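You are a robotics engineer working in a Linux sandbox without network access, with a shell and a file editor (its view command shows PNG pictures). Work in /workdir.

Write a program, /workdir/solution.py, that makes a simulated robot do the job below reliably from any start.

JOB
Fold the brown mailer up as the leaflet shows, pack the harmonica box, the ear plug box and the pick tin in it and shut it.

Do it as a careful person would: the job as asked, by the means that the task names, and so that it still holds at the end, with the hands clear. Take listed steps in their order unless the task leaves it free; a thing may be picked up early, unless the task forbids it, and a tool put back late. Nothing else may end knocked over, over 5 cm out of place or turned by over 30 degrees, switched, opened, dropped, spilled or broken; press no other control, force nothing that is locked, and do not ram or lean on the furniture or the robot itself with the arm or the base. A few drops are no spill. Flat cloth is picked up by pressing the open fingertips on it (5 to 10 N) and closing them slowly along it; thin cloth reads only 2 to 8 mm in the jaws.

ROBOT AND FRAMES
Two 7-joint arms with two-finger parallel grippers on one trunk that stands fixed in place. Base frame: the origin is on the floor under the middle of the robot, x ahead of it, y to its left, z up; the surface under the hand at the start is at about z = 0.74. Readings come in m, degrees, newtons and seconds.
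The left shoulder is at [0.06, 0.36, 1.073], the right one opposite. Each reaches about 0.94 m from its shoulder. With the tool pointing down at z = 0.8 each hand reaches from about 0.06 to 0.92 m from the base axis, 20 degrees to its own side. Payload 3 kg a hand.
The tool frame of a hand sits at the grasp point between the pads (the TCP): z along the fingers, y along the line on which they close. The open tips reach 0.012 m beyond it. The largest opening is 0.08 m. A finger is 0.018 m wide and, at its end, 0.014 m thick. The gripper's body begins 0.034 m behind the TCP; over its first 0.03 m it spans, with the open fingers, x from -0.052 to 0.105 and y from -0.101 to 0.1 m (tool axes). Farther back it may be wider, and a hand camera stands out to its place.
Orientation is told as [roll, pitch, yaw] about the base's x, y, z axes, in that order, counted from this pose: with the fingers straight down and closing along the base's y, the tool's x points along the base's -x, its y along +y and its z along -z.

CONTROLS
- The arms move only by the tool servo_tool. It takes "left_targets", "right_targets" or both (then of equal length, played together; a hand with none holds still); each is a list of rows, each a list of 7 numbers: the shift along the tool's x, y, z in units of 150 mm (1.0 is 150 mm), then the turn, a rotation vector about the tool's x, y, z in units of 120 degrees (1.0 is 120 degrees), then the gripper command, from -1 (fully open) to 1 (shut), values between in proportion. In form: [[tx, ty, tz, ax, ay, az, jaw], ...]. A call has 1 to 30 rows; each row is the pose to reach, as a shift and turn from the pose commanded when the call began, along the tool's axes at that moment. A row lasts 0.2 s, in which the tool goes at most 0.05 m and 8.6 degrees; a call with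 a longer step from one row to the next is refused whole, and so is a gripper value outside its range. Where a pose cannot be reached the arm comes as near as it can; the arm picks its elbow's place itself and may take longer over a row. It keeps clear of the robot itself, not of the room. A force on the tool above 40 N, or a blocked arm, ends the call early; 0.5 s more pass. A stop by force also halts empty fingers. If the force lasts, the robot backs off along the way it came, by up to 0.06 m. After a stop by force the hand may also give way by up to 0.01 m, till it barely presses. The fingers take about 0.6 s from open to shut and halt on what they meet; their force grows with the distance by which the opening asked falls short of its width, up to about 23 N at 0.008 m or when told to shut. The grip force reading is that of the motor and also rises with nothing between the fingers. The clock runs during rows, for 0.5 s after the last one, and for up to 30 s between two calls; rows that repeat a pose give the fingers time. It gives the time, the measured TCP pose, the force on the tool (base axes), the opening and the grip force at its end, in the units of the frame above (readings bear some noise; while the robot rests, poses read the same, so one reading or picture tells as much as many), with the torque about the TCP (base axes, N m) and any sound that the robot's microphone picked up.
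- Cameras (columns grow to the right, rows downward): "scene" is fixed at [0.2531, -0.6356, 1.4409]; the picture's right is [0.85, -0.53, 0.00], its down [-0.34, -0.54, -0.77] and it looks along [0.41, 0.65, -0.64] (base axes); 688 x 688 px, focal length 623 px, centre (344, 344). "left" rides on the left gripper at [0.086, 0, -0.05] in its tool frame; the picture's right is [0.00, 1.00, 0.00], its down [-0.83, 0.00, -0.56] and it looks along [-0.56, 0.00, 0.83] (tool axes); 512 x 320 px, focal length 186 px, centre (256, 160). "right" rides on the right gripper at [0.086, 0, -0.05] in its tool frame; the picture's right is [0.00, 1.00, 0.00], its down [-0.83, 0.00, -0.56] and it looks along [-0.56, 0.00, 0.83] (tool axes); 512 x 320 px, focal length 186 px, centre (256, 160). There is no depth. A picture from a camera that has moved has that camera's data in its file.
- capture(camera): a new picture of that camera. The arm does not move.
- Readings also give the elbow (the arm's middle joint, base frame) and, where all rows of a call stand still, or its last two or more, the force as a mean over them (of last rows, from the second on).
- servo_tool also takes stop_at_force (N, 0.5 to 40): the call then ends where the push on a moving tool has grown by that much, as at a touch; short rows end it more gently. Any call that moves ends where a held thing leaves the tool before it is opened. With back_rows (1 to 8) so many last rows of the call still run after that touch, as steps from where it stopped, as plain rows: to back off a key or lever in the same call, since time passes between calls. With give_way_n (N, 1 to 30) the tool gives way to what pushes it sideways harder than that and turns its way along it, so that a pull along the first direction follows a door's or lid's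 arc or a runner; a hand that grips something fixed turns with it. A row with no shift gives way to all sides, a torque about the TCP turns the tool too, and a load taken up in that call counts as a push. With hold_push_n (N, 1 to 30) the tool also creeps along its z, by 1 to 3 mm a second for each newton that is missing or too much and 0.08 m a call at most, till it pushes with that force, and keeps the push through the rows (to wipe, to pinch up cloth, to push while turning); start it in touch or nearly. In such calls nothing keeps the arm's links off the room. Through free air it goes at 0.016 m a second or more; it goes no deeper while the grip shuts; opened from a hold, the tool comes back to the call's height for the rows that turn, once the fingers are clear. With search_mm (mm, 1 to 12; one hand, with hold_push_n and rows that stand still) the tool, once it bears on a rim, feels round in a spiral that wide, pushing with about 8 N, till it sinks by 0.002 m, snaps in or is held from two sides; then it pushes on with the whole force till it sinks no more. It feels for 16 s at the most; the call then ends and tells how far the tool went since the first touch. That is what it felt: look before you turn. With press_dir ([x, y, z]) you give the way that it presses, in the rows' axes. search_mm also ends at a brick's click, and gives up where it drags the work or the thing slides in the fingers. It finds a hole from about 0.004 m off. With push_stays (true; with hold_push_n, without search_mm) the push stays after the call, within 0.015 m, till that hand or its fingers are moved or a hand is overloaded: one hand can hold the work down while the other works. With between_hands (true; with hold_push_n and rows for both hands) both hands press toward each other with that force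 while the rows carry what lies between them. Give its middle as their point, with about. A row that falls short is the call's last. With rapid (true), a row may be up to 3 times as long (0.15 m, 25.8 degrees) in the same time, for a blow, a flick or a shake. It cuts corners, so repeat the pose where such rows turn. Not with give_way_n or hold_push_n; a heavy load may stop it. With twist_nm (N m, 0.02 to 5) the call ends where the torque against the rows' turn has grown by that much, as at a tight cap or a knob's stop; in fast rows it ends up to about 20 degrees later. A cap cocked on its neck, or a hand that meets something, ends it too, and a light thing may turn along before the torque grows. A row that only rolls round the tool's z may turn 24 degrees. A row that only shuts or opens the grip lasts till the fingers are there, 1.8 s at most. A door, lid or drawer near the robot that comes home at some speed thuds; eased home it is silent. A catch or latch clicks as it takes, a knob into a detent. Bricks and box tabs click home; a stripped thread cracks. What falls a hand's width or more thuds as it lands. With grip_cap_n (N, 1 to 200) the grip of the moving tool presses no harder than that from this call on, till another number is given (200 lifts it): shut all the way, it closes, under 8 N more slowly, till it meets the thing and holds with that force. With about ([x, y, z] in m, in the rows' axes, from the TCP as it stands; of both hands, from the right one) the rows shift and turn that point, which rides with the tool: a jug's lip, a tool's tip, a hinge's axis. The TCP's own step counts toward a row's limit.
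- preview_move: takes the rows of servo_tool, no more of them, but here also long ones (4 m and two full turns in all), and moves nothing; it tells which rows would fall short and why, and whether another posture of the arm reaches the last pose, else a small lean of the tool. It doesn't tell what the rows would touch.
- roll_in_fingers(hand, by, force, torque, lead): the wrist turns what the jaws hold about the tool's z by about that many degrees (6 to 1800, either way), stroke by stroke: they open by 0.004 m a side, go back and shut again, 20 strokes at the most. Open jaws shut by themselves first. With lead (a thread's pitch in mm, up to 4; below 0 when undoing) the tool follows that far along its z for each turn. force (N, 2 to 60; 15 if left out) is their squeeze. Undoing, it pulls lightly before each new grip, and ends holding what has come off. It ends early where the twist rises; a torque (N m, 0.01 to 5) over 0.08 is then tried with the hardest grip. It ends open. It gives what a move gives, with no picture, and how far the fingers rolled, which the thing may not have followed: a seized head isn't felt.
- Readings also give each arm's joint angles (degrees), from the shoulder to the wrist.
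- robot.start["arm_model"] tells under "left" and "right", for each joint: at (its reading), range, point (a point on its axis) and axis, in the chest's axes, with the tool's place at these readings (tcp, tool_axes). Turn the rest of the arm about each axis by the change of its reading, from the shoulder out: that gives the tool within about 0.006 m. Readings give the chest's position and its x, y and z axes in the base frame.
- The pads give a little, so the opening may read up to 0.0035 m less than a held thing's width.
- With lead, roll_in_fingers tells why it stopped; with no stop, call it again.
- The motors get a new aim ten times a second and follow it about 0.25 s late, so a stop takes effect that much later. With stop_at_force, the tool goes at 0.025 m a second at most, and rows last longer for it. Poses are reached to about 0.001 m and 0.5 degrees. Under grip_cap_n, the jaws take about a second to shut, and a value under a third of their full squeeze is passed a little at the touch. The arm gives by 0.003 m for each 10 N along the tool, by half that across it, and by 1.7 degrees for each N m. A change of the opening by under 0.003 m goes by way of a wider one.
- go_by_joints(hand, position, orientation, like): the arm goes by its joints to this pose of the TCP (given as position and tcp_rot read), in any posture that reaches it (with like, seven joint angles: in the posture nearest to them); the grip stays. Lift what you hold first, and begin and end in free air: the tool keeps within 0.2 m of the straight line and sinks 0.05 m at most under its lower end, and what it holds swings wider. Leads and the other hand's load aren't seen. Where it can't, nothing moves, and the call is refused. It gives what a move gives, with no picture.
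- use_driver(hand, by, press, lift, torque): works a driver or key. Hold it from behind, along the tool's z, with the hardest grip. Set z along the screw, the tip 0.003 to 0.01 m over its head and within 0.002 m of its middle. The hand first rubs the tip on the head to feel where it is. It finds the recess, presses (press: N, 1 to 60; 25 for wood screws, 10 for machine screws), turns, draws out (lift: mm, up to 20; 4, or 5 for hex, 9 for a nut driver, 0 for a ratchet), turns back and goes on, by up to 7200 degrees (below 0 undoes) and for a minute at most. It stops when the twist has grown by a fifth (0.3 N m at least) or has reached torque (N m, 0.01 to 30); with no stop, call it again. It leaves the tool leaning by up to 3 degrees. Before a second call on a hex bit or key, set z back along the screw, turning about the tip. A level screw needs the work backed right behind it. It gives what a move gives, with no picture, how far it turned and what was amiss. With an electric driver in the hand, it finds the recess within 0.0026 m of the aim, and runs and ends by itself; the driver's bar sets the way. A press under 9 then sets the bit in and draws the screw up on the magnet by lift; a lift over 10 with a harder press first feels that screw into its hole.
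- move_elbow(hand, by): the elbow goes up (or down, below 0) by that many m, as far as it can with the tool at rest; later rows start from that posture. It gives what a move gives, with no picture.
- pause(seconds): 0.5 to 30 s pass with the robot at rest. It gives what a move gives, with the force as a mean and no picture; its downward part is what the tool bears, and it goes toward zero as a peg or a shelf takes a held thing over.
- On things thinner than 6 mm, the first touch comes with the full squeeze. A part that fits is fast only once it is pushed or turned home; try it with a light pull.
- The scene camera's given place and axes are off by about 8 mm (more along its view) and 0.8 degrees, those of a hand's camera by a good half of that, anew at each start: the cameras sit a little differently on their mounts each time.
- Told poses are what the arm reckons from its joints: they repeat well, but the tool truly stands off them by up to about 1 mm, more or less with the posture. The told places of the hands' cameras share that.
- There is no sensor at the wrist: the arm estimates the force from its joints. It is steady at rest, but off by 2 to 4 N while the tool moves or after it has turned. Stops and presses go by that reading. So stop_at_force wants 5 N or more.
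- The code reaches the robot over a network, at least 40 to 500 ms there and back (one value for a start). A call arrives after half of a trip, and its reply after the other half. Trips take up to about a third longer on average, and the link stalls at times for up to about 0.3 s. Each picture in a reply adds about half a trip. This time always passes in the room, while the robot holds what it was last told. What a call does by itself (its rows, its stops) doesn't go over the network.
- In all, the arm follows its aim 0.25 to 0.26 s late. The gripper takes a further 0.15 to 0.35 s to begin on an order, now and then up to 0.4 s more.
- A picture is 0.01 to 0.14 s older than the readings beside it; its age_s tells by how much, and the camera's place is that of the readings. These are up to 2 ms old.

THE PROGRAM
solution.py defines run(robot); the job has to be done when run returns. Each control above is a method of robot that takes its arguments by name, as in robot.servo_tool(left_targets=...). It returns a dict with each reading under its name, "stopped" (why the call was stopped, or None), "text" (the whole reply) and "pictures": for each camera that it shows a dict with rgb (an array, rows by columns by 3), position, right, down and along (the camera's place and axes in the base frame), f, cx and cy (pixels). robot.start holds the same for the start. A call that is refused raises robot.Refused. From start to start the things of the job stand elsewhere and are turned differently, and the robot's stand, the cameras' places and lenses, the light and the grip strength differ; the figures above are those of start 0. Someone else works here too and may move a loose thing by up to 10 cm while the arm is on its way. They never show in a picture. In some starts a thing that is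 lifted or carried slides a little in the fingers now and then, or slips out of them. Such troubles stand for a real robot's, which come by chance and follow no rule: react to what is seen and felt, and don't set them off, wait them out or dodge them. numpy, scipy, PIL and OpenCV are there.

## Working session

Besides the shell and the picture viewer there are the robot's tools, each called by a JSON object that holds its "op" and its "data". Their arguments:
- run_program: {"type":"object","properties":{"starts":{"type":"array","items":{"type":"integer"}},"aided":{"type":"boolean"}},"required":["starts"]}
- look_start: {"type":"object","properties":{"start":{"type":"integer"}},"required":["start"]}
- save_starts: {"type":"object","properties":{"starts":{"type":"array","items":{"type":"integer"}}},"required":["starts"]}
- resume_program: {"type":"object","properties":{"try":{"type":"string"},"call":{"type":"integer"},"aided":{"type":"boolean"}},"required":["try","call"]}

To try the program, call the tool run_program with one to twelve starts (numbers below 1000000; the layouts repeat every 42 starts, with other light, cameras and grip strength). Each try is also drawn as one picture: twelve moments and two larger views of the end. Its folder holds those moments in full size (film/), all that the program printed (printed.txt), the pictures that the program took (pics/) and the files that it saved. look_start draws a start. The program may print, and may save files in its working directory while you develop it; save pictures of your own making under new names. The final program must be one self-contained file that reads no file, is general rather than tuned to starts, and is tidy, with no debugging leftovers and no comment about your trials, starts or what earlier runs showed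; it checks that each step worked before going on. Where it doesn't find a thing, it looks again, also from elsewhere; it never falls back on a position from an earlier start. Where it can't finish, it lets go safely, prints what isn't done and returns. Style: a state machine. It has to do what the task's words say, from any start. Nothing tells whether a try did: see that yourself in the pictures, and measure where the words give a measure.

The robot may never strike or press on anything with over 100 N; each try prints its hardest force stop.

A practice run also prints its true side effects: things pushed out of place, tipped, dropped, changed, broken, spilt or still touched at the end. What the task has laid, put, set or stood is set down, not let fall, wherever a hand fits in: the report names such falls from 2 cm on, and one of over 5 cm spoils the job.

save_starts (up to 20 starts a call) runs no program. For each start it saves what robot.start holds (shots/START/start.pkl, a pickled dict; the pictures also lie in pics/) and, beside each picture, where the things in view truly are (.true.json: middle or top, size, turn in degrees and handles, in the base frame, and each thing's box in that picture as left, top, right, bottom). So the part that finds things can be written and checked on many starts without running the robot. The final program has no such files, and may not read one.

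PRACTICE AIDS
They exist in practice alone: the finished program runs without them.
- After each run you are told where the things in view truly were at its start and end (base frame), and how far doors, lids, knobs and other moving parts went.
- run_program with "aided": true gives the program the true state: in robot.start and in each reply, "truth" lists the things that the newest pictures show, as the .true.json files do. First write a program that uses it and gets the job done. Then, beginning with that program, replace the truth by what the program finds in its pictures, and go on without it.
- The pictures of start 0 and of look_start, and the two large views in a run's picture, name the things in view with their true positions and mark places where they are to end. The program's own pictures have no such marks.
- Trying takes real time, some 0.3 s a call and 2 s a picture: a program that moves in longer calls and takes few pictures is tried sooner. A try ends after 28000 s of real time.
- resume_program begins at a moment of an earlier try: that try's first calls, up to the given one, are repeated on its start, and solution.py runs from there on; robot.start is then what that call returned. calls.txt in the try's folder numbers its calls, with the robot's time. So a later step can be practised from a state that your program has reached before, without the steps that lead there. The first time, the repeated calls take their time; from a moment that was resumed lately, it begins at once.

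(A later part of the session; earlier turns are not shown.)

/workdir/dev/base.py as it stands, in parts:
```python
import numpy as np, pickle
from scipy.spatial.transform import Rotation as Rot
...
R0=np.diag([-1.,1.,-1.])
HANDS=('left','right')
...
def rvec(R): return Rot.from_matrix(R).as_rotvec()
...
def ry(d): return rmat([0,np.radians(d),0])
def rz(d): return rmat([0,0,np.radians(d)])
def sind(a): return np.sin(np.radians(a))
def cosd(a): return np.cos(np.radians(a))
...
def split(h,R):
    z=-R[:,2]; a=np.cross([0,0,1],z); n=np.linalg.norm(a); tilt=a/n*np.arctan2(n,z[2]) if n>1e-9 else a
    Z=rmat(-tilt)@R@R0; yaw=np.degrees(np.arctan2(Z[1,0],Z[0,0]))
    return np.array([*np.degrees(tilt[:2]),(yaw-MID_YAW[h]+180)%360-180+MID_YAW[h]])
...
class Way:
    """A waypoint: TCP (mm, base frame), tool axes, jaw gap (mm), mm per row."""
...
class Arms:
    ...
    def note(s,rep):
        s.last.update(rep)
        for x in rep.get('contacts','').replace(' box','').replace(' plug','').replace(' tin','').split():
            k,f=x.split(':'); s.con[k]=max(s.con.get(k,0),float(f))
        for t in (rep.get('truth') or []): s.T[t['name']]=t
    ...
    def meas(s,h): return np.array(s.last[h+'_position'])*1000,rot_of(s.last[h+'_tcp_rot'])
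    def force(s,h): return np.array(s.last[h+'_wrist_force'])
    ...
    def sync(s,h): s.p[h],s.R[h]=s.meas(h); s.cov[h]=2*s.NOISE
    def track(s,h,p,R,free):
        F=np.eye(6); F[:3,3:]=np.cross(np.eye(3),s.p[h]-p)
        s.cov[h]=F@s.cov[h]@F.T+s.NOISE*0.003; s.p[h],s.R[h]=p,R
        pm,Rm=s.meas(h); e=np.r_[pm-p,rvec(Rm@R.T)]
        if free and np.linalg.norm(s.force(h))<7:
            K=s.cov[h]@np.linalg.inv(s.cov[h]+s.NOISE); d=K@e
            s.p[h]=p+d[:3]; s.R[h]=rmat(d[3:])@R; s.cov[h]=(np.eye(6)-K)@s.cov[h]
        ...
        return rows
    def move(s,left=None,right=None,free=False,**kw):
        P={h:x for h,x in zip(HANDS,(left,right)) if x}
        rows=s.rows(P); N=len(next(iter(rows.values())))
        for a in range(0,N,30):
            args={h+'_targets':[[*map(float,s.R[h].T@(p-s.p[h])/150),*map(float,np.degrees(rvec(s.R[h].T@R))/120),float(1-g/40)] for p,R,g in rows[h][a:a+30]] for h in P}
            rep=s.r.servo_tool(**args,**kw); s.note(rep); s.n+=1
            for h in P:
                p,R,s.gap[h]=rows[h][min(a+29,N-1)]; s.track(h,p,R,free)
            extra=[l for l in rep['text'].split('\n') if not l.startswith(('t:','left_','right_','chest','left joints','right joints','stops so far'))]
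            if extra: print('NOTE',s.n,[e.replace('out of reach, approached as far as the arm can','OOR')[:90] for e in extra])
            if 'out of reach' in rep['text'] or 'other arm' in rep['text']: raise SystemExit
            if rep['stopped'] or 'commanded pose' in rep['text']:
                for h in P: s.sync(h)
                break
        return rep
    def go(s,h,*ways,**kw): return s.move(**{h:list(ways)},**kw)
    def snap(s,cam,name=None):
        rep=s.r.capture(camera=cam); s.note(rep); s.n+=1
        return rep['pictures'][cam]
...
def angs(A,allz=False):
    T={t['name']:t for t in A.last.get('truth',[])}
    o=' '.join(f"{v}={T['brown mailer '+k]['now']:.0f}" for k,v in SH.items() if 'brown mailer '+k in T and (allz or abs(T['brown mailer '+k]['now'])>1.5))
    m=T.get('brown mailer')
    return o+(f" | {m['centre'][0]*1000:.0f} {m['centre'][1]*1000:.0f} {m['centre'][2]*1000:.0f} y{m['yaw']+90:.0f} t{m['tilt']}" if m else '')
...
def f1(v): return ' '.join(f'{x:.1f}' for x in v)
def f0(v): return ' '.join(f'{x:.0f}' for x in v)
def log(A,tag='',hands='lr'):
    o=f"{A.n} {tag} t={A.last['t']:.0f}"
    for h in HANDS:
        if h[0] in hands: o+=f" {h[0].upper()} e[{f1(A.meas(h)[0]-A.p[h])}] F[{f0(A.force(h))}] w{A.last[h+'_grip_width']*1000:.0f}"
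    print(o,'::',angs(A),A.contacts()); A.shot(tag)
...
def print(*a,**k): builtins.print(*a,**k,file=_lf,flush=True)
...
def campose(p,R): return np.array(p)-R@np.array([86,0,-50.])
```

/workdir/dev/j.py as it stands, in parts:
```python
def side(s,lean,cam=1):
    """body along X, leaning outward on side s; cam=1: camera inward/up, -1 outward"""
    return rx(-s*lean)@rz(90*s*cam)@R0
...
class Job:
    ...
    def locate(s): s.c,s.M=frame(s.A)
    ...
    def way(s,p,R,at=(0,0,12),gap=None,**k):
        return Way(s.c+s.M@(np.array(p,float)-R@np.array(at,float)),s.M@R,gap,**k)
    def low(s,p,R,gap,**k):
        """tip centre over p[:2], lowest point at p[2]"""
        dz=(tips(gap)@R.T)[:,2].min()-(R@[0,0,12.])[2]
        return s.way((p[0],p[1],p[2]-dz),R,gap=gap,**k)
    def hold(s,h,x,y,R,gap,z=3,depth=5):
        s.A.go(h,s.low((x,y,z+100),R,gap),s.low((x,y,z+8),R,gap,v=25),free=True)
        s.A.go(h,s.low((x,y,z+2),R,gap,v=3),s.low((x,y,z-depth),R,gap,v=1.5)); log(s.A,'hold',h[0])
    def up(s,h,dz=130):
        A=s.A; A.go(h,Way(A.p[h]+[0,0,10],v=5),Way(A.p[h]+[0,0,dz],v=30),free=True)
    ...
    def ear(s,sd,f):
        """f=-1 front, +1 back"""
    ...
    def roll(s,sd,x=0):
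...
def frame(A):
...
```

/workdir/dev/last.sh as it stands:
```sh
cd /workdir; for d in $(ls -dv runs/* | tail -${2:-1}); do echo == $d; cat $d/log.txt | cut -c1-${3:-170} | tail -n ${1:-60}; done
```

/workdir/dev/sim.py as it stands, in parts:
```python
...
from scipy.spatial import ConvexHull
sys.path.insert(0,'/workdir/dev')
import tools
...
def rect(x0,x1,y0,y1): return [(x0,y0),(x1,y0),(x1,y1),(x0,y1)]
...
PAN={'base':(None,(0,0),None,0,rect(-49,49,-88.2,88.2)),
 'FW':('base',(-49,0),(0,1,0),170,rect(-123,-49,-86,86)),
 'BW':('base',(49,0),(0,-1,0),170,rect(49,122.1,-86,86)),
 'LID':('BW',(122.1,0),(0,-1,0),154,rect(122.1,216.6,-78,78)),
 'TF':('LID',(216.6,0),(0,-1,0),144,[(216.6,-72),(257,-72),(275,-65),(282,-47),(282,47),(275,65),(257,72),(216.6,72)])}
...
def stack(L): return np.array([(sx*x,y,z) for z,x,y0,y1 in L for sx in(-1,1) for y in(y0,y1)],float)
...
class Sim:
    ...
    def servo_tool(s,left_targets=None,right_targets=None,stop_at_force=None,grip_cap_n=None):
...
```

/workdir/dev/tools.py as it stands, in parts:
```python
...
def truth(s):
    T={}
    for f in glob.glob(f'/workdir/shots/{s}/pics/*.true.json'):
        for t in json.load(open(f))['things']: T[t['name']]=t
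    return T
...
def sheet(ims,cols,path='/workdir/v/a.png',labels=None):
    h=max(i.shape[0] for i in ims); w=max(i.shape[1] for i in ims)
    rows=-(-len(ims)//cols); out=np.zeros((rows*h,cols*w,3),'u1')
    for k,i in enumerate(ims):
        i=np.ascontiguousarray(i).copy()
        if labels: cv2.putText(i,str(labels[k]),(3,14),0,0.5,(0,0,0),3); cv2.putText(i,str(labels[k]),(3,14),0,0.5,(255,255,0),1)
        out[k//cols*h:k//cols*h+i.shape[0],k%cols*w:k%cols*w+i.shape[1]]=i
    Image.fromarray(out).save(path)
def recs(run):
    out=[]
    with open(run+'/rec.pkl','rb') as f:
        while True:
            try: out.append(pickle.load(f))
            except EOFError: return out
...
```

```bash
cd /workdir && cat > dev/k.py <<'E'
class Job(Job):
    def front(s,h='right',o='left',y=-32,depth=9,itf=6):
        A=s.A; R=side(-1,22,-1); c0=s.c.copy()
        def L(x,z,**k): return s.low((x-13.5,y,z),R,0,**k)
        Ro=side(1,22,-1)
        A.move(left=[s.low((25,25,100),Ro,80),s.low((25,25,6),Ro,80,v=20)],right=[L(-130,100),L(-130,4,v=20)],free=True)
        F0={k:A.force(k) for k in HANDS}
        def st(t): print(t,*[f'{k[0]} e[{f1(A.meas(k)[0]-A.p[k])}] r[{f1(np.degrees(rvec(A.meas(k)[1]@A.R[k].T)))}] F[{f0(A.force(k)-F0[k])}]' for k in HANDS],f1((frame(A)[0]-c0)[:2]),angs(A))
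        for d in (0,3,6,depth): A.go(o,s.low((25,25,-d),Ro,80,v=1)); st(f'p{d}')
        A.go(h,L(-130,-1.5,v=1)); z=-1.5+A.meas(h)[0][2]-A.p[h][2]; print('z',z)
        A.go(h,L(-130,z+.2,v=1))
        for i in range(-2,itf+1,2): A.go(h,L(-122.4+i,z+.2,v=1)); st(f'i{i}')
        arc=lambda a,r,**k:L(-49-r*cosd(a)-1.3*sind(a),z+1.5+r*sind(a)-1.3*cosd(a),**k)
        ap=0
        for a in (4,10,20,30,40,50):
            A.go(h,*[arc(b,73.4-itf) for b in np.linspace(ap,a,5)[1:]]); ap=a; st(f'a{a}')
        for a,r in ((55,64),(60,60),(62,54)):
            A.go(h,arc(a,r,v=3)); st(f'a{a}')
E
cat > dev/e15.py <<'E'
def run(robot,shot=None):
    J=Job(robot); A=J.A
    if shot: A.shot=shot
    Rd=ry(30)@R0
    def look(): A.go('left',Way(campose(J.c+J.M@[-60,0,200],Rd),Rd),free=True); A.snap('left')
    A.go('right',Way([450,-300,1050],R0,0)); look(); J.locate(); A.go('left',J.way((25,100,200),side(1,22,-1)))
    J.front()
E
cat dev/base.py dev/j.py dev/k.py dev/e15.py > solution.py
```

```text
(no output)
```

{"op": "run_program", "data": {"starts": [1], "aided": true}}

```text
start 1: the program ran to its end; ended at 41 s after 25 calls; force stops 0; side effects: mailer is still touched; mailer back is still touched; picture: runs/028_start1/film.png
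truly, at the start (base frame, m): brown mailer middle [0.528, 0.211, 0.741], turned -94.0 degrees; harmonica box middle [0.567, -0.143, 0.751], turned -15.0 degrees; brown mailer inside top [0.532, 0.21, 0.743], turned -94.0 degrees; ear plug box middle [0.426, -0.072, 0.749], turned 8.0 degrees; pick tin middle [0.629, 0.036, 0.748], turned 16.0 degrees; mailer leaflet middle [0.799, -0.225, 0.873], turned -90.0 degrees; folded blue baby shirt middle [0.545, -0.295, 0.77], turned -89.0 degrees; folded grey baby shirt middle [0.553, -0.292, 0.75], turned -91.0 degrees; brown mailer left back ear middle [0.619, 0.311, 0.741], turned to 0.0 degrees (shut 90.0, open 0.0); brown mailer left outer wall middle [0.537, 0.335, 0.741], turned to -0.0 degrees (shut 90.0, open 0.0); brown mailer left wall top middle [0.539, 0.375, 0.741], turned to -0.0 degrees (shut 90.0, open 0.0); brown mailer left inner wall middle [0.542, 0.414, 0.741], turned to -0.0 degrees (shut 90.0, open 0.0); brown mailer left lid wing middle [0.703, 0.302, 0.741], turned to 0.0 degrees (shut 90.0, open 0.0); brown mailer back wall middle [0.614, 0.205, 0.741], turned to -0.0 degrees (shut 90.0, open 0.0); brown mailer left front ear middle [0.452, 0.323, 0.741], turned to -0.0 degrees (shut 90.0, open 0.0); brown mailer lid middle [0.697, 0.199, 0.741], turned to -0.0 degrees (shut 90.0, open 0.0)
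truly, at the end (base frame, m): brown mailer middle [0.529, 0.211, 0.741], turned -94.0 degrees; harmonica box middle [0.567, -0.143, 0.751], turned -15.0 degrees; brown mailer inside top [0.533, 0.211, 0.743], turned -94.0 degrees; ear plug box middle [0.426, -0.072, 0.749], turned 8.0 degrees; pick tin middle [0.629, 0.036, 0.748], turned 16.0 degrees; brown mailer front wall middle [0.447, 0.216, 0.755], turned to 21.1 degrees (shut 90.0, open 0.0); brown mailer back wall middle [0.615, 0.205, 0.741], turned to 0.0 degrees (shut 90.0, open 0.0); brown mailer right front ear middle [0.441, 0.11, 0.754], turned to 0.0 degrees (shut 90.0, open 0.0); brown mailer left back ear middle [0.62, 0.312, 0.741], turned to 0.0 degrees (shut 90.0, open 0.0); brown mailer left outer wall middle [0.537, 0.336, 0.741], turned to 0.0 degrees (shut 90.0, open 0.0); brown mailer left front ear middle [0.455, 0.322, 0.754], turned to 0.0 degrees (shut 90.0, open 0.0); brown mailer left wall top middle [0.54, 0.375, 0.742], turned to -0.0 degrees (shut 90.0, open 0.0); brown mailer right outer wall middle [0.521, 0.086, 0.742], turned to 0.0 degrees (shut 90.0, open 0.0); brown mailer lid middle [0.698, 0.2, 0.741], turned to 0.0 degrees (shut 90.0, open 0.0); brown mailer right back ear middle [0.606, 0.099, 0.741], turned to 0.0 degrees (shut 90.0, open 0.0); brown mailer left lid wing middle [0.704, 0.303, 0.742], turned to 0.0 degrees (shut 90.0, open 0.0)
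truly, parts that move: brown mailer left back ear turns from 90 (shut) to 0 (open) degrees: 0 at the start, 0 to 0 on the way, 0 at the end; brown mailer left outer wall turns from 90 (shut) to 0 (open) degrees: -0 at the start, -0 to -0 on the way, 0 at the end; brown mailer left wall top turns from 90 (shut) to 0 (open) degrees: -0 at the start, -0 to -0 on the way, -0 at the end; brown mailer left inner wall turns from 90 (shut) to 0 (open) degrees: -0 at the start, -0 to -0 on the way, -0 at the end; brown mailer left lid wing turns from 90 (shut) to 0 (open) degrees: 0 at the start, 0 to 0 on the way, 0 at the end; brown mailer back wall turns from 90 (shut) to 0 (open) degrees: -0 at the start, -0 to -0 on the way, 0 at the end; brown mailer left front ear turns from 90 (shut) to 0 (open) degrees: -0 at the start, -0 to -0 on the way, 0 at the end; brown mailer lid turns from 90 (shut) to 0 (open) degrees: -0 at the start, -0 to -0 on the way, 0 at the end
```

```bash
cd /workdir && dev/last.sh 60
```

```text
== runs/028_start1
p0 l e[0.6 0.2 3.3] r[-0.2 -0.1 -0.0] F[-0 -2 9] r e[0.1 -0.1 0.0] r[0.1 0.0 0.1] F[1 0 0] -0.0 -0.0  | 528 211 741 y-4 t0
p3 l e[0.6 0.2 6.2] r[-0.2 -0.1 -0.0] F[-2 -1 15] r e[-0.0 -0.2 0.1] r[0.1 0.0 0.1] F[0 0 1] -0.0 -0.0  | 528 211 741 y-4 t0
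p6 l e[0.6 0.2 9.0] r[-0.1 -0.1 -0.0] F[-5 -2 24] r e[-0.2 -0.2 0.2] r[0.1 -0.0 0.1] F[1 1 0] -0.0 -0.0  | 528 211 741 y-4 t0
p9 l e[0.6 0.1 11.9] r[0.1 -0.1 -0.0] F[-7 -2 32] r e[-0.3 -0.2 0.3] r[0.1 -0.0 0.1] F[2 -0 0] -0.0 -0.0  | 528 211 741 y-4 t0
z 0.51471638248006
i-2 l e[0.7 0.2 11.9] r[0.1 -0.1 -0.0] F[-6 -2 32] r e[0.1 -0.7 0.3] r[0.2 -0.1 0.1] F[1 1 -1] -0.0 -0.0  | 528 211 741 y-4 t0
i0 l e[0.7 0.2 11.9] r[0.1 -0.1 -0.0] F[-6 -2 32] r e[-0.2 -0.2 0.6] r[0.1 -0.1 0.1] F[2 -0 1] -0.0 -0.0  | 528 211 741 y-4 t0
i2 l e[0.8 0.2 11.9] r[0.1 -0.1 -0.0] F[-6 -2 32] r e[-0.5 -0.6 1.0] r[0.1 -0.1 0.1] F[1 1 2] -0.0 -0.0  | 528 211 741 y-4 t0
i4 l e[0.8 0.2 11.9] r[0.1 -0.1 -0.0] F[-6 -2 32] r e[-2.1 -0.1 0.5] r[0.1 -0.0 0.2] F[-3 2 3] -0.0 -0.0  | 528 211 741 y-4 t0
i6 l e[0.9 0.2 11.9] r[0.1 -0.1 -0.0] F[-6 -2 31] r e[-3.8 0.1 0.6] r[0.0 0.2 0.2] F[-6 0 3] -0.0 -0.0  | 528 211 741 y-4 t0
a4 l e[1.0 0.3 11.9] r[0.1 -0.1 -0.0] F[-5 -3 31] r e[-3.7 -0.2 -0.6] r[0.0 0.3 0.3] F[-5 -1 -0] 0.2 -0.0 FW=3 | 528 211 741 y-4 t0
a10 l e[1.1 0.3 11.9] r[0.1 -0.1 -0.0] F[-6 -2 32] r e[-3.4 -0.1 -0.3] r[0.0 0.3 0.3] F[-3 0 -2] 0.6 0.1 FW=8 | 529 211 741 y-4 t0
a20 l e[1.2 0.4 12.0] r[0.1 -0.1 0.1] F[-5 -3 31] r e[-3.6 -0.3 -1.6] r[0.0 0.3 0.3] F[-4 1 -2] 0.9 0.3 FW=17 | 529 211 741 y-4 t0
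a30 l e[1.3 0.4 12.0] r[0.1 -0.1 0.1] F[-5 -3 31] r e[-3.8 -0.4 -1.1] r[0.0 0.3 0.3] F[-6 -1 -0] 1.0 0.3 FW=26 | 529 211 741 y-4 t0
a40 l e[1.5 0.5 12.0] r[0.1 -0.1 0.2] F[-3 -4 29] r e[-3.7 -0.2 -0.3] r[0.0 0.2 0.2] F[-4 -1 1] 1.0 0.3 FW=36 | 529 211 741 y-4 t0
a50 l e[1.6 0.5 12.1] r[0.1 -0.1 0.2] F[-3 -4 29] r e[-3.5 -0.4 0.8] r[0.0 0.1 0.3] F[-6 -1 2] 1.0 0.3 FW=46 | 529 211 741 y-4 t0
a55 l e[1.6 0.5 12.1] r[0.1 -0.1 0.2] F[-2 -4 29] r e[-4.8 0.2 3.0] r[-0.1 0.2 0.1] F[-9 -2 6] 1.0 0.3 FW=50 | 529 211 741 y-4 t0
a60 l e[1.7 0.5 12.0] r[0.1 -0.1 0.2] F[-4 -3 30] r e[-0.4 -0.8 0.3] r[0.0 0.1 -0.2] F[-1 0 1] 1.3 0.2 FW=21 | 529 211 741 y-4 t0
a62 l e[1.7 0.5 12.0] r[0.1 -0.1 0.2] F[-3 -2 30] r e[-0.6 -0.4 0.1] r[0.0 0.1 -0.2] F[1 -0 1] 1.3 0.2 FW=21 | 529 211 741 y-4 t0
```

```bash
cd /workdir
cat > dev/lay.py <<'E'
import sys; sys.path.insert(0,'/workdir/dev')
from sim import *
ims=[]
for k in range(40):
    T=tools.truth(k); im=np.full((190,250,3),255,'u1')
    sh=T.get('folded blue baby shirt')
    if not sh or 'brown mailer' not in T: ims.append(im); continue
    off=np.array(sh['centre'][:2])-[.545,-.295]
    px=lambda P:np.round(np.stack([(0.62-(np.array(P)-off)[:,1])*240,(1.0-(np.array(P)-off)[:,0])*240],1)).astype('i4')
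    cv2.fillPoly(im,[px(np.array(rect(.355,.94,-.6,.43))+off)],(235,220,180))
    def rot(t): a=np.radians(t); return np.array([[np.cos(a),-np.sin(a)],[np.sin(a),np.cos(a)]])
    m=T['brown mailer']
    for n,p in PAN.items(): cv2.fillPoly(im,[px(np.array(p[4])@rot(m['yaw']+90).T/1000+m['centre'][:2])],(120,70,30) if n=='FW' else (190,145,95))
    for n,col in (('harmonica box',(40,70,170)),('ear plug box',(40,150,70)),('pick tin',(200,40,40)),('folded blue baby shirt',(110,150,200)),('mailer leaflet',(150,150,150))):
        if n in T: t=T[n]; a,b=np.array(t['size'][:2])/2; cv2.fillPoly(im,[px(np.array(rect(-a,a,-b,b))@rot(t['yaw']).T+t['centre'][:2])],col)
    cv2.putText(im,'%.2f %.2f'%tuple(off),(3,185),0,.4,(0,0,0)); ims.append(im)
tools.sheet(ims,7,labels=range(40))
E
python3 dev/lay.py
```

```text
(no output)
```

View /workdir/v/a.png

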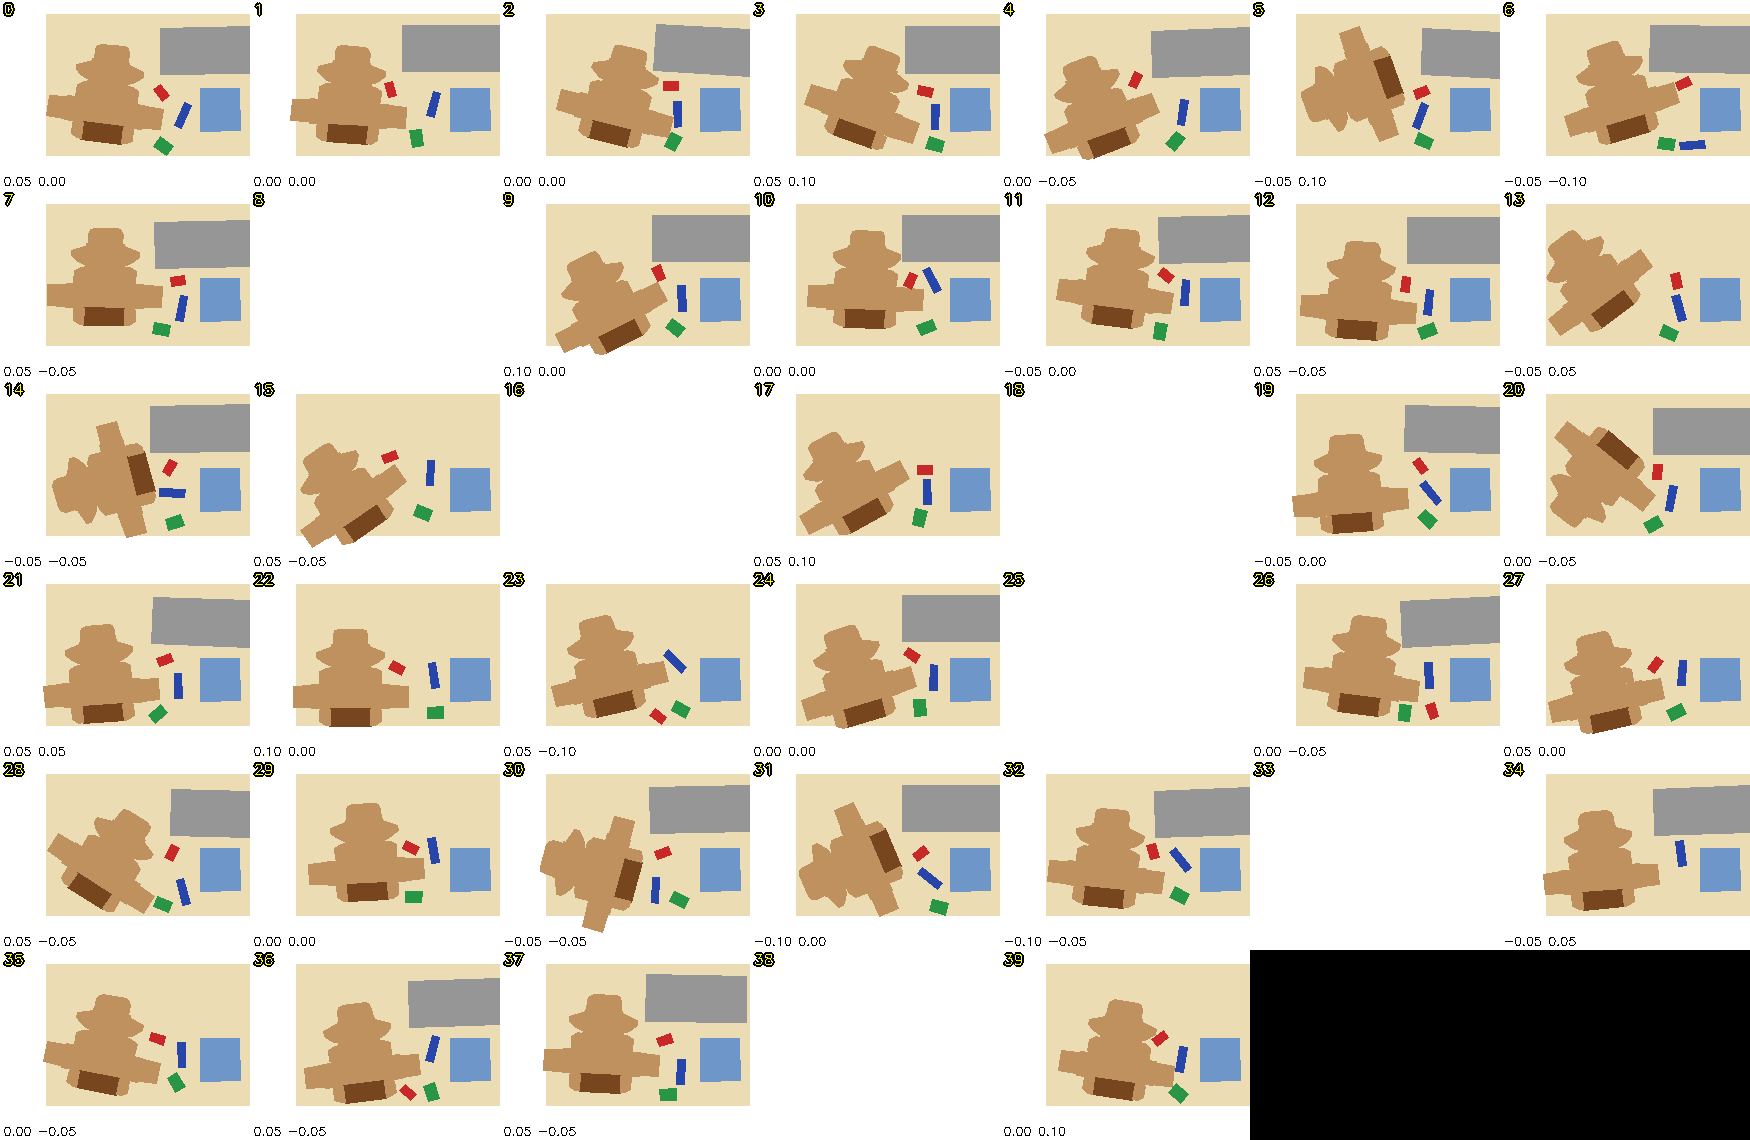

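```bash
cd /workdir && cat > dev/k.py <<'E'
class Job(Job):
    def poke(s,h,H,az,L,R,top=55,itf=4.5,gap=0,half=11.7):
        A=s.A; u=np.array([cosd(az),sind(az)])
        def P(r,z,**k): return s.low((*(np.array(H)+u*(r+half)),z),R,gap,**k)
        A.go(h,P(L+9,100),P(L+9,5,v=20),free=True)
        A.go(h,P(L+9,2,v=3),P(L+9,-1.5,v=1)); z=-1.5+A.meas(h)[0][2]-A.p[h][2]
        A.go(h,P(L+9,z+.1,v=1),P(L+2,z+.1,v=3),P(L-itf,z+.1,v=1)); log(A,'touch',h[0])
        arc=lambda a,r,**k:P(r*cosd(a)+1.4*sind(a),z+1.5+r*sind(a)-1.4*cosd(a),**k)
        ap=0
        for a in (top/4,top/2,top):
            A.go(h,*[arc(b,L-itf) for b in np.linspace(ap,a,9)[1:]]); ap=a; log(A,f'a{a}',h[0])
        A.go(h,arc(top+3,L+6,v=3),Way(arc(top+3,L+6).p+[0,0,40],v=15))
    def front(s,top=138):
        A=s.A
        A.go('left',s.way((25,100,200),side(1,22,-1)))
        s.hold('left',25,25,side(1,22,-1),80,depth=10)
        s.poke('right',(-49,-32),180,73.4,side(-1,22,-1)); s.up('left'); A.go('right',s.way((-130,-100,150),side(-1,15,-1)))
        s.hold('left',25,40,ry(10)@rz(-179)@R0,60,depth=7); s.locate()
        R=side(-1,15,-1); y=-72; L=lambda x,z,**k:s.low((x-11.7,y,z),R,0,**k)
        A.go('right',L(-133,100),L(-133,9,v=25),free=True)
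        A.go('right',L(-130,6,v=3),L(-120,6,v=3),*[L(-46-73*cosd(a),73*sind(a)-12,v=6) for a in range(15,66,10)]); log(A,'lift2','r')
        A.go('right',L(-100,50,v=8),L(-100,42,v=8),*[L(-49-60*cosd(a)-1.5*sind(a),1.5+60*sind(a)-1.5*cosd(a),v=9) for a in np.linspace(60,top,8)]); log(A,'over','r')
        A.go('right',*[L(-49-60*cosd(a),1.5+60*sind(a),v=12) for a in np.linspace(top,.58*top-25,6)]); s.up('right'); log(A,'rel','r')
        s.up('left'); A.go('left',s.way((0,200,180),rz(-90)@R0),s.way((0,200,180),R0))
E
cat > dev/e15.py <<'E'
def run(robot,shot=None):
    J=Job(robot); A=J.A
    if shot: A.shot=shot
    Rd=ry(30)@R0
    def look(): A.go('left',Way(campose(J.c+J.M@[-60,80,170],Rd),Rd),free=True); A.snap('left'); print(angs(A,True))
    A.go('right',Way([450,-300,1050],R0,0)); look(); J.locate()
    J.front()
    J.hold("right",0,-145,side(-1,22,-1),55,depth=8); J.locate(); J.ear(1,-1); J.locate()
    J.poke('left',(0,168.1),90,71.2,side(1,0,-1),top=45,itf=3,gap=26,half=8.7); print(angs(A))
    J.roll(1); A.snap('scene'); A.snap('left')
E
cat dev/base.py dev/j.py dev/k.py dev/e15.py > solution.py
```

```text
(no output)
```

{"op": "run_program", "data": {"starts": [7], "aided": true}}

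```text
start 7: the program ran to its end; ended at 134 s after 52 calls; force stops 2, the hardest at 40 N; side effects: mailer right side is still touched; picture: runs/029_start7/film.png
truly, at the start (base frame, m): brown mailer middle [0.61, 0.136, 0.741], turned -91.0 degrees; harmonica box middle [0.559, -0.185, 0.751], turned -11.0 degrees; brown mailer inside top [0.614, 0.136, 0.743], turned -91.0 degrees; ear plug box middle [0.47, -0.102, 0.749], turned 80.0 degrees; pick tin middle [0.672, -0.17, 0.748], turned -82.0 degrees; brown mailer left front ear middle [0.527, 0.243, 0.741], turned to -0.0 degrees (shut 90.0, open 0.0); folded blue baby shirt middle [0.595, -0.345, 0.77], turned -89.0 degrees; brown mailer left outer wall middle [0.612, 0.261, 0.741], turned to -0.0 degrees (shut 90.0, open 0.0); brown mailer front wall middle [0.525, 0.137, 0.741], turned to -0.0 degrees (shut 90.0, open 0.0); brown mailer left wall top middle [0.612, 0.301, 0.741], turned to 0.0 degrees (shut 90.0, open 0.0); folded grey baby shirt middle [0.603, -0.342, 0.75], turned -91.0 degrees; mailer leaflet middle [0.825, -0.285, 0.873], turned -89.0 degrees; brown mailer left inner wall middle [0.612, 0.34, 0.741], turned to 0.0 degrees (shut 90.0, open 0.0); brown mailer left back ear middle [0.695, 0.242, 0.741], turned to 0.0 degrees (shut 90.0, open 0.0); brown mailer back wall middle [0.696, 0.135, 0.741], turned to -0.0 degrees (shut 90.0, open 0.0); brown mailer right inner wall middle [0.609, -0.068, 0.741], turned to 0.0 degrees (shut 90.0, open 0.0)
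truly, at the end (base frame, m): brown mailer middle [0.619, 0.137, 0.742], turned -90.0 degrees; harmonica box middle [0.559, -0.185, 0.751], turned -11.0 degrees; brown mailer inside top [0.623, 0.137, 0.743], turned -90.0 degrees; ear plug box middle [0.47, -0.102, 0.749], turned 80.0 degrees; brown mailer right wall top middle [0.62, -0.028, 0.741], turned to 0.9 degrees (shut 90.0, open 0.0); brown mailer right outer wall middle [0.619, 0.012, 0.741], turned to -0.1 degrees (shut 90.0, open 0.0); brown mailer right inner wall middle [0.62, -0.067, 0.742], turned to -0.0 degrees (shut 90.0, open 0.0); brown mailer right front ear middle [0.535, 0.03, 0.742], turned to 0.0 degrees (shut 90.0, open 0.0); brown mailer right back ear middle [0.703, 0.031, 0.742], turned to 0.0 degrees (shut 90.0, open 0.0); brown mailer front wall middle [0.534, 0.136, 0.742], turned to 1.0 degrees (shut 90.0, open 0.0); brown mailer back wall middle [0.704, 0.137, 0.742], turned to -0.0 degrees (shut 90.0, open 0.0); brown mailer right lid wing middle [0.787, 0.034, 0.741], turned to 0.0 degrees (shut 90.0, open 0.0); brown mailer left outer wall middle [0.618, 0.262, 0.742], turned to -0.0 degrees (shut 90.0, open 0.0); brown mailer left wall top middle [0.618, 0.302, 0.742], turned to -0.0 degrees (shut 90.0, open 0.0); brown mailer left front ear middle [0.534, 0.243, 0.742], turned to 0.0 degrees (shut 90.0, open 0.0); brown mailer left back ear middle [0.702, 0.244, 0.742], turned to 0.0 degrees (shut 90.0, open 0.0)
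truly, parts that move: brown mailer left front ear turns from 90 (shut) to 0 (open) degrees: -0 at the start, -0 to -0 on the way, 0 at the end; brown mailer left outer wall turns from 90 (shut) to 0 (open) degrees: -0 at the start, -0 to -0 on the way, -0 at the end; brown mailer front wall turns from 90 (shut) to 0 (open) degrees: -0 at the start, -0 to 1.1 on the way, 1 at the end; brown mailer left wall top turns from 90 (shut) to 0 (open) degrees: 0 at the start, 0 to 0 on the way, -0 at the end; brown mailer left inner wall turns from 90 (shut) to 0 (open) degrees: 0 at the start, 0 to 0 on the way, 0 at the end; brown mailer left back ear turns from 90 (shut) to 0 (open) degrees: 0 at the start, 0 to 0 on the way, 0 at the end; brown mailer back wall turns from 90 (shut) to 0 (open) degrees: -0 at the start, -0 to -0 on the way, -0 at the end; brown mailer right inner wall turns from 90 (shut) to 0 (open) degrees: 0 at the start, 0 to 0 on the way, -0 at the end
```

```bash
cd /workdir && dev/last.sh 60
```

```text
== runs/029_start7
FW=-0 BW=-0 LID=-0 LFE=-0 LBE=0 RFE=-0 LO=-0 LT=0 LI=0 RO=-0 LW=0 | 610 136 741 y-1 t0
6 hold t=12 L e[0.1 0.1 9.8] F[-8 -5 27] w80 ::  | 611 136 741 y-1 t0 
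NOTE 8 ['stopped in row 6 (right hand): the force on the tool passed its limit at 40 N (the reading']
NOTE 9 ['stopped in row 13 (right hand): the force on the tool passed its limit at 40 N (the readin']
9 touch t=21 R e[0.0 0.0 0.0] F[1 -3 1] w0 ::  | 615 136 741 y0 t0 
10 a13.75 t=24 R e[-0.5 -0.4 -0.2] F[2 -1 -1] w0 ::  | 617 137 741 y0 t0 
11 a27.5 t=26 R e[-0.6 0.2 -0.5] F[1 -1 -0] w0 ::  | 617 137 741 y0 t0 
12 a55 t=29 R e[-0.5 0.1 -0.1] F[2 -2 -2] w0 ::  | 617 137 741 y0 t0 
17 hold t=40 L e[-0.1 0.1 7.1] F[-3 -6 6] w60 ::  | 617 137 741 y0 t0 
19 lift2 t=46 R e[0.0 -0.5 -0.9] F[2 -2 -0] w0 ::  | 618 137 741 y0 t0 
20 over t=51 R e[0.1 -0.9 -0.8] F[2 -2 1] w0 ::  | 618 137 741 y0 t0 
22 rel t=56 R e[0.2 -0.5 0.0] F[2 -3 0] w0 ::  | 618 137 741 y0 t0 
26 hold t=68 R e[0.3 0.2 8.0] F[-3 -5 18] w55 ::  | 618 137 742 y0 t0 
28 ear90 t=76 L e[-0.5 0.1 5.5] F[-2 1 4] w0 ::  | 618 137 742 y0 t0 
29 ear135 t=78 L e[0.3 0.3 5.8] F[-2 3 5] w0 ::  | 618 137 742 y0 t0 
30 rel t=82 L e[0.9 0.1 5.1] F[-2 1 3] w0 ::  | 618 137 742 y0 t0 
33 touch t=93 L e[0.8 -0.2 4.2] F[-3 -3 5] w26 ::  | 619 137 742 y0 t0 
34 a11.25 t=96 L e[0.2 0.1 4.1] F[-1 -4 3] w26 ::  | 619 137 742 y0 t0 
35 a22.5 t=98 L e[0.8 -0.2 3.8] F[0 -5 3] w26 ::  | 619 137 742 y0 t0 
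36 a45 t=100 L e[0.6 -0.0 4.0] F[1 -6 4] w26 ::  | 619 137 742 y0 t0 
 | 619 137 742 y0 t0
39 lift t=112 L e[0.6 0.2 3.5] F[-2 -3 1] w80 ::  | 619 137 742 y0 t0 
40 up t=117 L e[0.1 0.1 3.7] F[-3 -2 2] w80 ::  | 619 137 742 y0 t0 
41 over t=119 L e[0.7 -0.3 3.9] F[-3 -3 4] w80 ::  | 619 137 742 y0 t0 
42 down t=122 L e[0.3 -0.2 3.8] F[-2 -3 5] w32 ::  | 619 137 742 y0 t0 
43 g26 t=123 L e[0.3 0.2 3.3] F[-2 -3 5] w26 ::  | 619 137 742 y0 t0 
44 g20 t=124 L e[0.5 -0.3 3.7] F[-2 -3 4] w20 ::  | 619 137 742 y0 t0 
45 g16 t=126 L e[0.5 -0.3 3.3] F[-2 -4 4] w16 ::  | 619 137 742 y0 t0 
46 g13 t=127 L e[0.4 -0.4 3.7] F[-2 -4 3] w13 ::  | 619 137 742 y0 t0 
47 g10 t=129 L e[0.6 -0.6 4.0] F[-1 -3 3] w10 ::  | 619 137 742 y0 t0 
48 pinch t=130 L e[-0.2 0.3 4.0] F[-2 -3 4] w0 ::  | 619 137 742 y0 t0 
49 open t=132 L e[0.6 -0.4 3.7] F[-1 -2 3] w30 ::  | 619 137 742 y0 t0 
50 up t=134 L e[0.2 0.7 3.1] F[-0 -3 1] w30 ::  | 619 137 742 y0 t0 
```

```bash
cd /workdir && python3 - <<'E'
import sys,re,glob; sys.path.insert(0,'dev')
from tools import *
seen={}
for d in glob.glob('runs/*/rec.pkl'):
  try: R=recs(d[:-8])
  except Exception as e: continue
  for x in R:
    if len(x)!=3: continue
    nm,k,r=x
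    if not isinstance(r,dict): continue
    for l in r['text'].split('\n'):
        if not l.startswith(('t:','left_','right_','chest','left joints','right joints','stops so far')):
            key=re.sub(r'[\d.]+','#',l)[:70].replace('left','H').replace('right','H'); seen.setdefault(key,[0,l,r['stopped'],[k for k in r if not k.startswith(('left','right','chest'))]])[0]+=1
for k,v in list(seen.items())[:16]: print(v[0],v[1][:330],'|',str(v[2])[:60],v[3])
E
```

```text
51 taken | None ['stopped', 'text', 'taken', 'truth']
61 stopped in row 4 (left hand): the force on the tool passed its limit at 40 N (the readings are from after the stop); the commanded pose is now the measured one | stopped in row 4 (left hand): the force on the tool passed i ['stopped', 'text', 't', 'stops so far', 'stopped in row 4 (left hand)', 'truth']
16 stopped in row 15 (right hand): the force on the tool passed its limit at 40 N (the readings are from after the stop); the commanded pose is now the measured one | stopped in row 15 (right hand): the force on the tool passed ['stopped', 'text', 't', 'stops so far', 'stopped in row 15 (right hand)', 'truth']
111 left hand out of reach, approached as far as the arm can: row 8 (row 8: the arm would meet the robot's body; short by 0.013 m and 0.0 degrees) | None ['stopped', 'text', 't', 'truth']
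3 stopped in row 2 (left hand): the held thing left the tool; the commanded pose is now the measured one | stopped in row 2 (left hand): the held thing left the tool;  ['stopped', 'text', 't', 'stops so far', 'stopped in row 2 (left hand)', 'truth']
30 right hand out of reach, approached as far as the arm can: row 9 (row 9: the arm would meet the other arm; short by 0.008 m and 0.0 degrees) | None ['stopped', 'text', 't', 'stops so far', 'truth']
```

```bash
cd /workdir && python3 - <<'E'
s=open('dev/base.py').read()
a=s.index('    def move('); b=s.index('    def go(')
s=s[:a]+'''    def move(s,left=None,right=None,free=False,jolts=3,**kw):
        P={h:x for h,x in zip(HANDS,(left,right)) if x}
        rows=s.rows(P)
        while any(rows.values()):
            args={h+'_targets':[[*map(float,s.R[h].T@(p-s.p[h])/150),*map(float,np.degrees(rvec(s.R[h].T@R))/120),float(1-g/40)] for p,R,g in x[:30]] for h,x in rows.items()}
            rep=s.r.servo_tool(**args,**kw); s.note(rep); s.n+=1
            extra=[l for l in rep['text'].split('\\n') if not l.startswith(('t:','left_','right_','chest','left joints','right joints','stops so far'))]
            if extra: print('NOTE',s.n,[e.replace('out of reach, approached as far as the arm can','OOR').replace('the force on the tool passed its limit at','').split('(the read')[0][:110] for e in extra])
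            if 'out of reach' in rep['text']:
                if max(map(float,re.findall(r'short by ([\\d.]+) m',rep['text'])))>.004: raise SystemExit
            if not rep['stopped']:
                for h,x in rows.items():
                    p,R,s.gap[h]=x[:30][-1]; s.track(h,p,R,free)
                rows={h:x[30:] for h,x in rows.items()}; continue
            jolts-=1
            if jolts<0: print('BLOCKED'); raise SystemExit
            k=max(0,int(re.search(r'row (\\d+)',rep['stopped'])[1])-2)
            rest={h:rows[h][k:] if h in rows else [(s.p[h],s.R[h],s.gap[h])] for h in HANDS}
            for h in (HANDS if 'force' in rep['stopped'] else rows): s.sync(h)
            act=[h for h in HANDS if h in rows or np.linalg.norm(rest[h][0][0]-s.p[h])>1.5]
            back=s.rows({h:[Way(*rest[h][0],v=1.2,w=1)] for h in act}); n=max(map(len,rest.values()))
            rows={h:back[h]+(rest[h]+rest[h][-1:]*n)[1:n] for h in act}
        return rep
'''+s[b:]
s=s.replace('import numpy as np, pickle','import numpy as np, pickle, re')
s=s.replace("        if free and np.linalg.norm(s.force(h))<7:\n","        if free and np.linalg.norm(e[:3])>2.5: print('RESYNC',h,f1(e[:3]),f0(s.force(h))); s.sync(h)\n        elif free:\n")
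open('dev/base.py','w').write(s)
s=open('dev/k.py').read()
s=s.replace("""        A.go(h,P(L+9,2,v=3),P(L+9,-1.5,v=1)); z=-1.5+A.meas(h)[0][2]-A.p[h][2]
        A.go(h,P(L+9,z+.1,v=1),P(L+2,z+.1,v=3),P(L-itf,z+.1,v=1))""","""        z=1.3
        A.go(h,P(L+7,3,v=3),P(L+3,z,v=1),P(L-itf,z,v=1))""").replace("def poke(s,h,H,az,L,R,top=55,itf=4.5","def poke(s,h,H,az,L,R,top=55,itf=5")
open('dev/k.py','w').write(s)
E
cat dev/base.py dev/j.py dev/k.py dev/e15.py > solution.py
```

```text
(no output)
```

{"op": "run_program", "data": {"starts": [7], "aided": true}}

```text
start 7: the program ran to its end; ended at 136 s after 52 calls; force stops 1, the hardest at 40 N; side effects: mailer right side is still touched; picture: runs/030_start7/film.png
truly, at the start (base frame, m): brown mailer middle [0.61, 0.136, 0.741], turned -91.0 degrees; harmonica box middle [0.559, -0.185, 0.751], turned -11.0 degrees; brown mailer inside top [0.614, 0.136, 0.743], turned -91.0 degrees; ear plug box middle [0.47, -0.102, 0.749], turned 80.0 degrees; pick tin middle [0.672, -0.17, 0.748], turned -82.0 degrees; brown mailer left front ear middle [0.527, 0.243, 0.741], turned to -0.0 degrees (shut 90.0, open 0.0); folded blue baby shirt middle [0.595, -0.345, 0.77], turned -89.0 degrees; brown mailer left outer wall middle [0.612, 0.261, 0.741], turned to -0.0 degrees (shut 90.0, open 0.0); brown mailer front wall middle [0.525, 0.137, 0.741], turned to -0.0 degrees (shut 90.0, open 0.0); brown mailer left wall top middle [0.612, 0.301, 0.741], turned to 0.0 degrees (shut 90.0, open 0.0); folded grey baby shirt middle [0.603, -0.342, 0.75], turned -91.0 degrees; mailer leaflet middle [0.825, -0.285, 0.873], turned -89.0 degrees; brown mailer left inner wall middle [0.612, 0.34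, 0.741], turned to 0.0 degrees (shut 90.0, open 0.0); brown mailer left back ear middle [0.695, 0.242, 0.741], turned to 0.0 degrees (shut 90.0, open 0.0); brown mailer back wall middle [0.696, 0.135, 0.741], turned to -0.0 degrees (shut 90.0, open 0.0); brown mailer right inner wall middle [0.609, -0.068, 0.741], turned to 0.0 degrees (shut 90.0, open 0.0)
truly, at the end (base frame, m): brown mailer middle [0.642, 0.126, 0.742], turned -97.0 degrees; harmonica box middle [0.559, -0.185, 0.751], turned -11.0 degrees; brown mailer inside top [0.646, 0.125, 0.743], turned -97.0 degrees; ear plug box middle [0.47, -0.102, 0.749], turned 80.0 degrees; pick tin middle [0.672, -0.17, 0.748], turned -82.0 degrees; brown mailer right outer wall middle [0.627, 0.002, 0.741], turned to -0.0 degrees (shut 90.0, open 0.0); brown mailer right wall top middle [0.623, -0.038, 0.742], turned to 0.7 degrees (shut 90.0, open 0.0); brown mailer right inner wall middle [0.618, -0.077, 0.742], turned to 0.4 degrees (shut 90.0, open 0.0); brown mailer right front ear middle [0.562, 0.028, 0.771], turned to 1.2 degrees (shut 90.0, open 0.0); brown mailer right back ear middle [0.713, 0.01, 0.742], turned to 1.4 degrees (shut 90.0, open 0.0); brown mailer left inner wall middle [0.654, 0.236, 0.817], turned to 79.7 degrees (shut 90.0, open 0.0); brown mailer left wall top middle [0.658, 0.266, 0.797], turned to 26.5 degrees (shut 90.0, open 0.0); brown mailer left front ear middle [0.6, 0.228, 0.781], turned to 57.9 degrees (shut 90.0, open 0.0); brown mailer left outer wall middle [0.655, 0.239, 0.767], turned to 45.0 degrees (shut 90.0, open 0.0); brown mailer front wall middle [0.573, 0.134, 0.772], turned to 56.3 degrees (shut 90.0, open 0.0); brown mailer back wall middle [0.727, 0.116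, 0.742], turned to -0.0 degrees (shut 90.0, open 0.0)
truly, parts that move: brown mailer left front ear turns from 90 (shut) to 0 (open) degrees: -0 at the start, -0 to 90.4 on the way, 57.9 at the end; brown mailer left outer wall turns from 90 (shut) to 0 (open) degrees: -0 at the start, -0.6 to 90.5 on the way, 45 at the end; brown mailer front wall turns from 90 (shut) to 0 (open) degrees: -0 at the start, -0 to 132 on the way, 56.3 at the end; brown mailer left wall top turns from 90 (shut) to 0 (open) degrees: 0 at the start, -1.5 to 56.3 on the way, 26.5 at the end; brown mailer left inner wall turns from 90 (shut) to 0 (open) degrees: 0 at the start, 0 to 142.3 on the way, 79.7 at the end; brown mailer left back ear turns from 90 (shut) to 0 (open) degrees: 0 at the start, 0 to 0.1 on the way, 0.1 at the end; brown mailer back wall turns from 90 (shut) to 0 (open) degrees: -0 at the start, -0 to 0.4 on the way, -0 at the end; brown mailer right inner wall turns from 90 (shut) to 0 (open) degrees: 0 at the start, 0 to 0.4 on the way, 0.4 at the end
```

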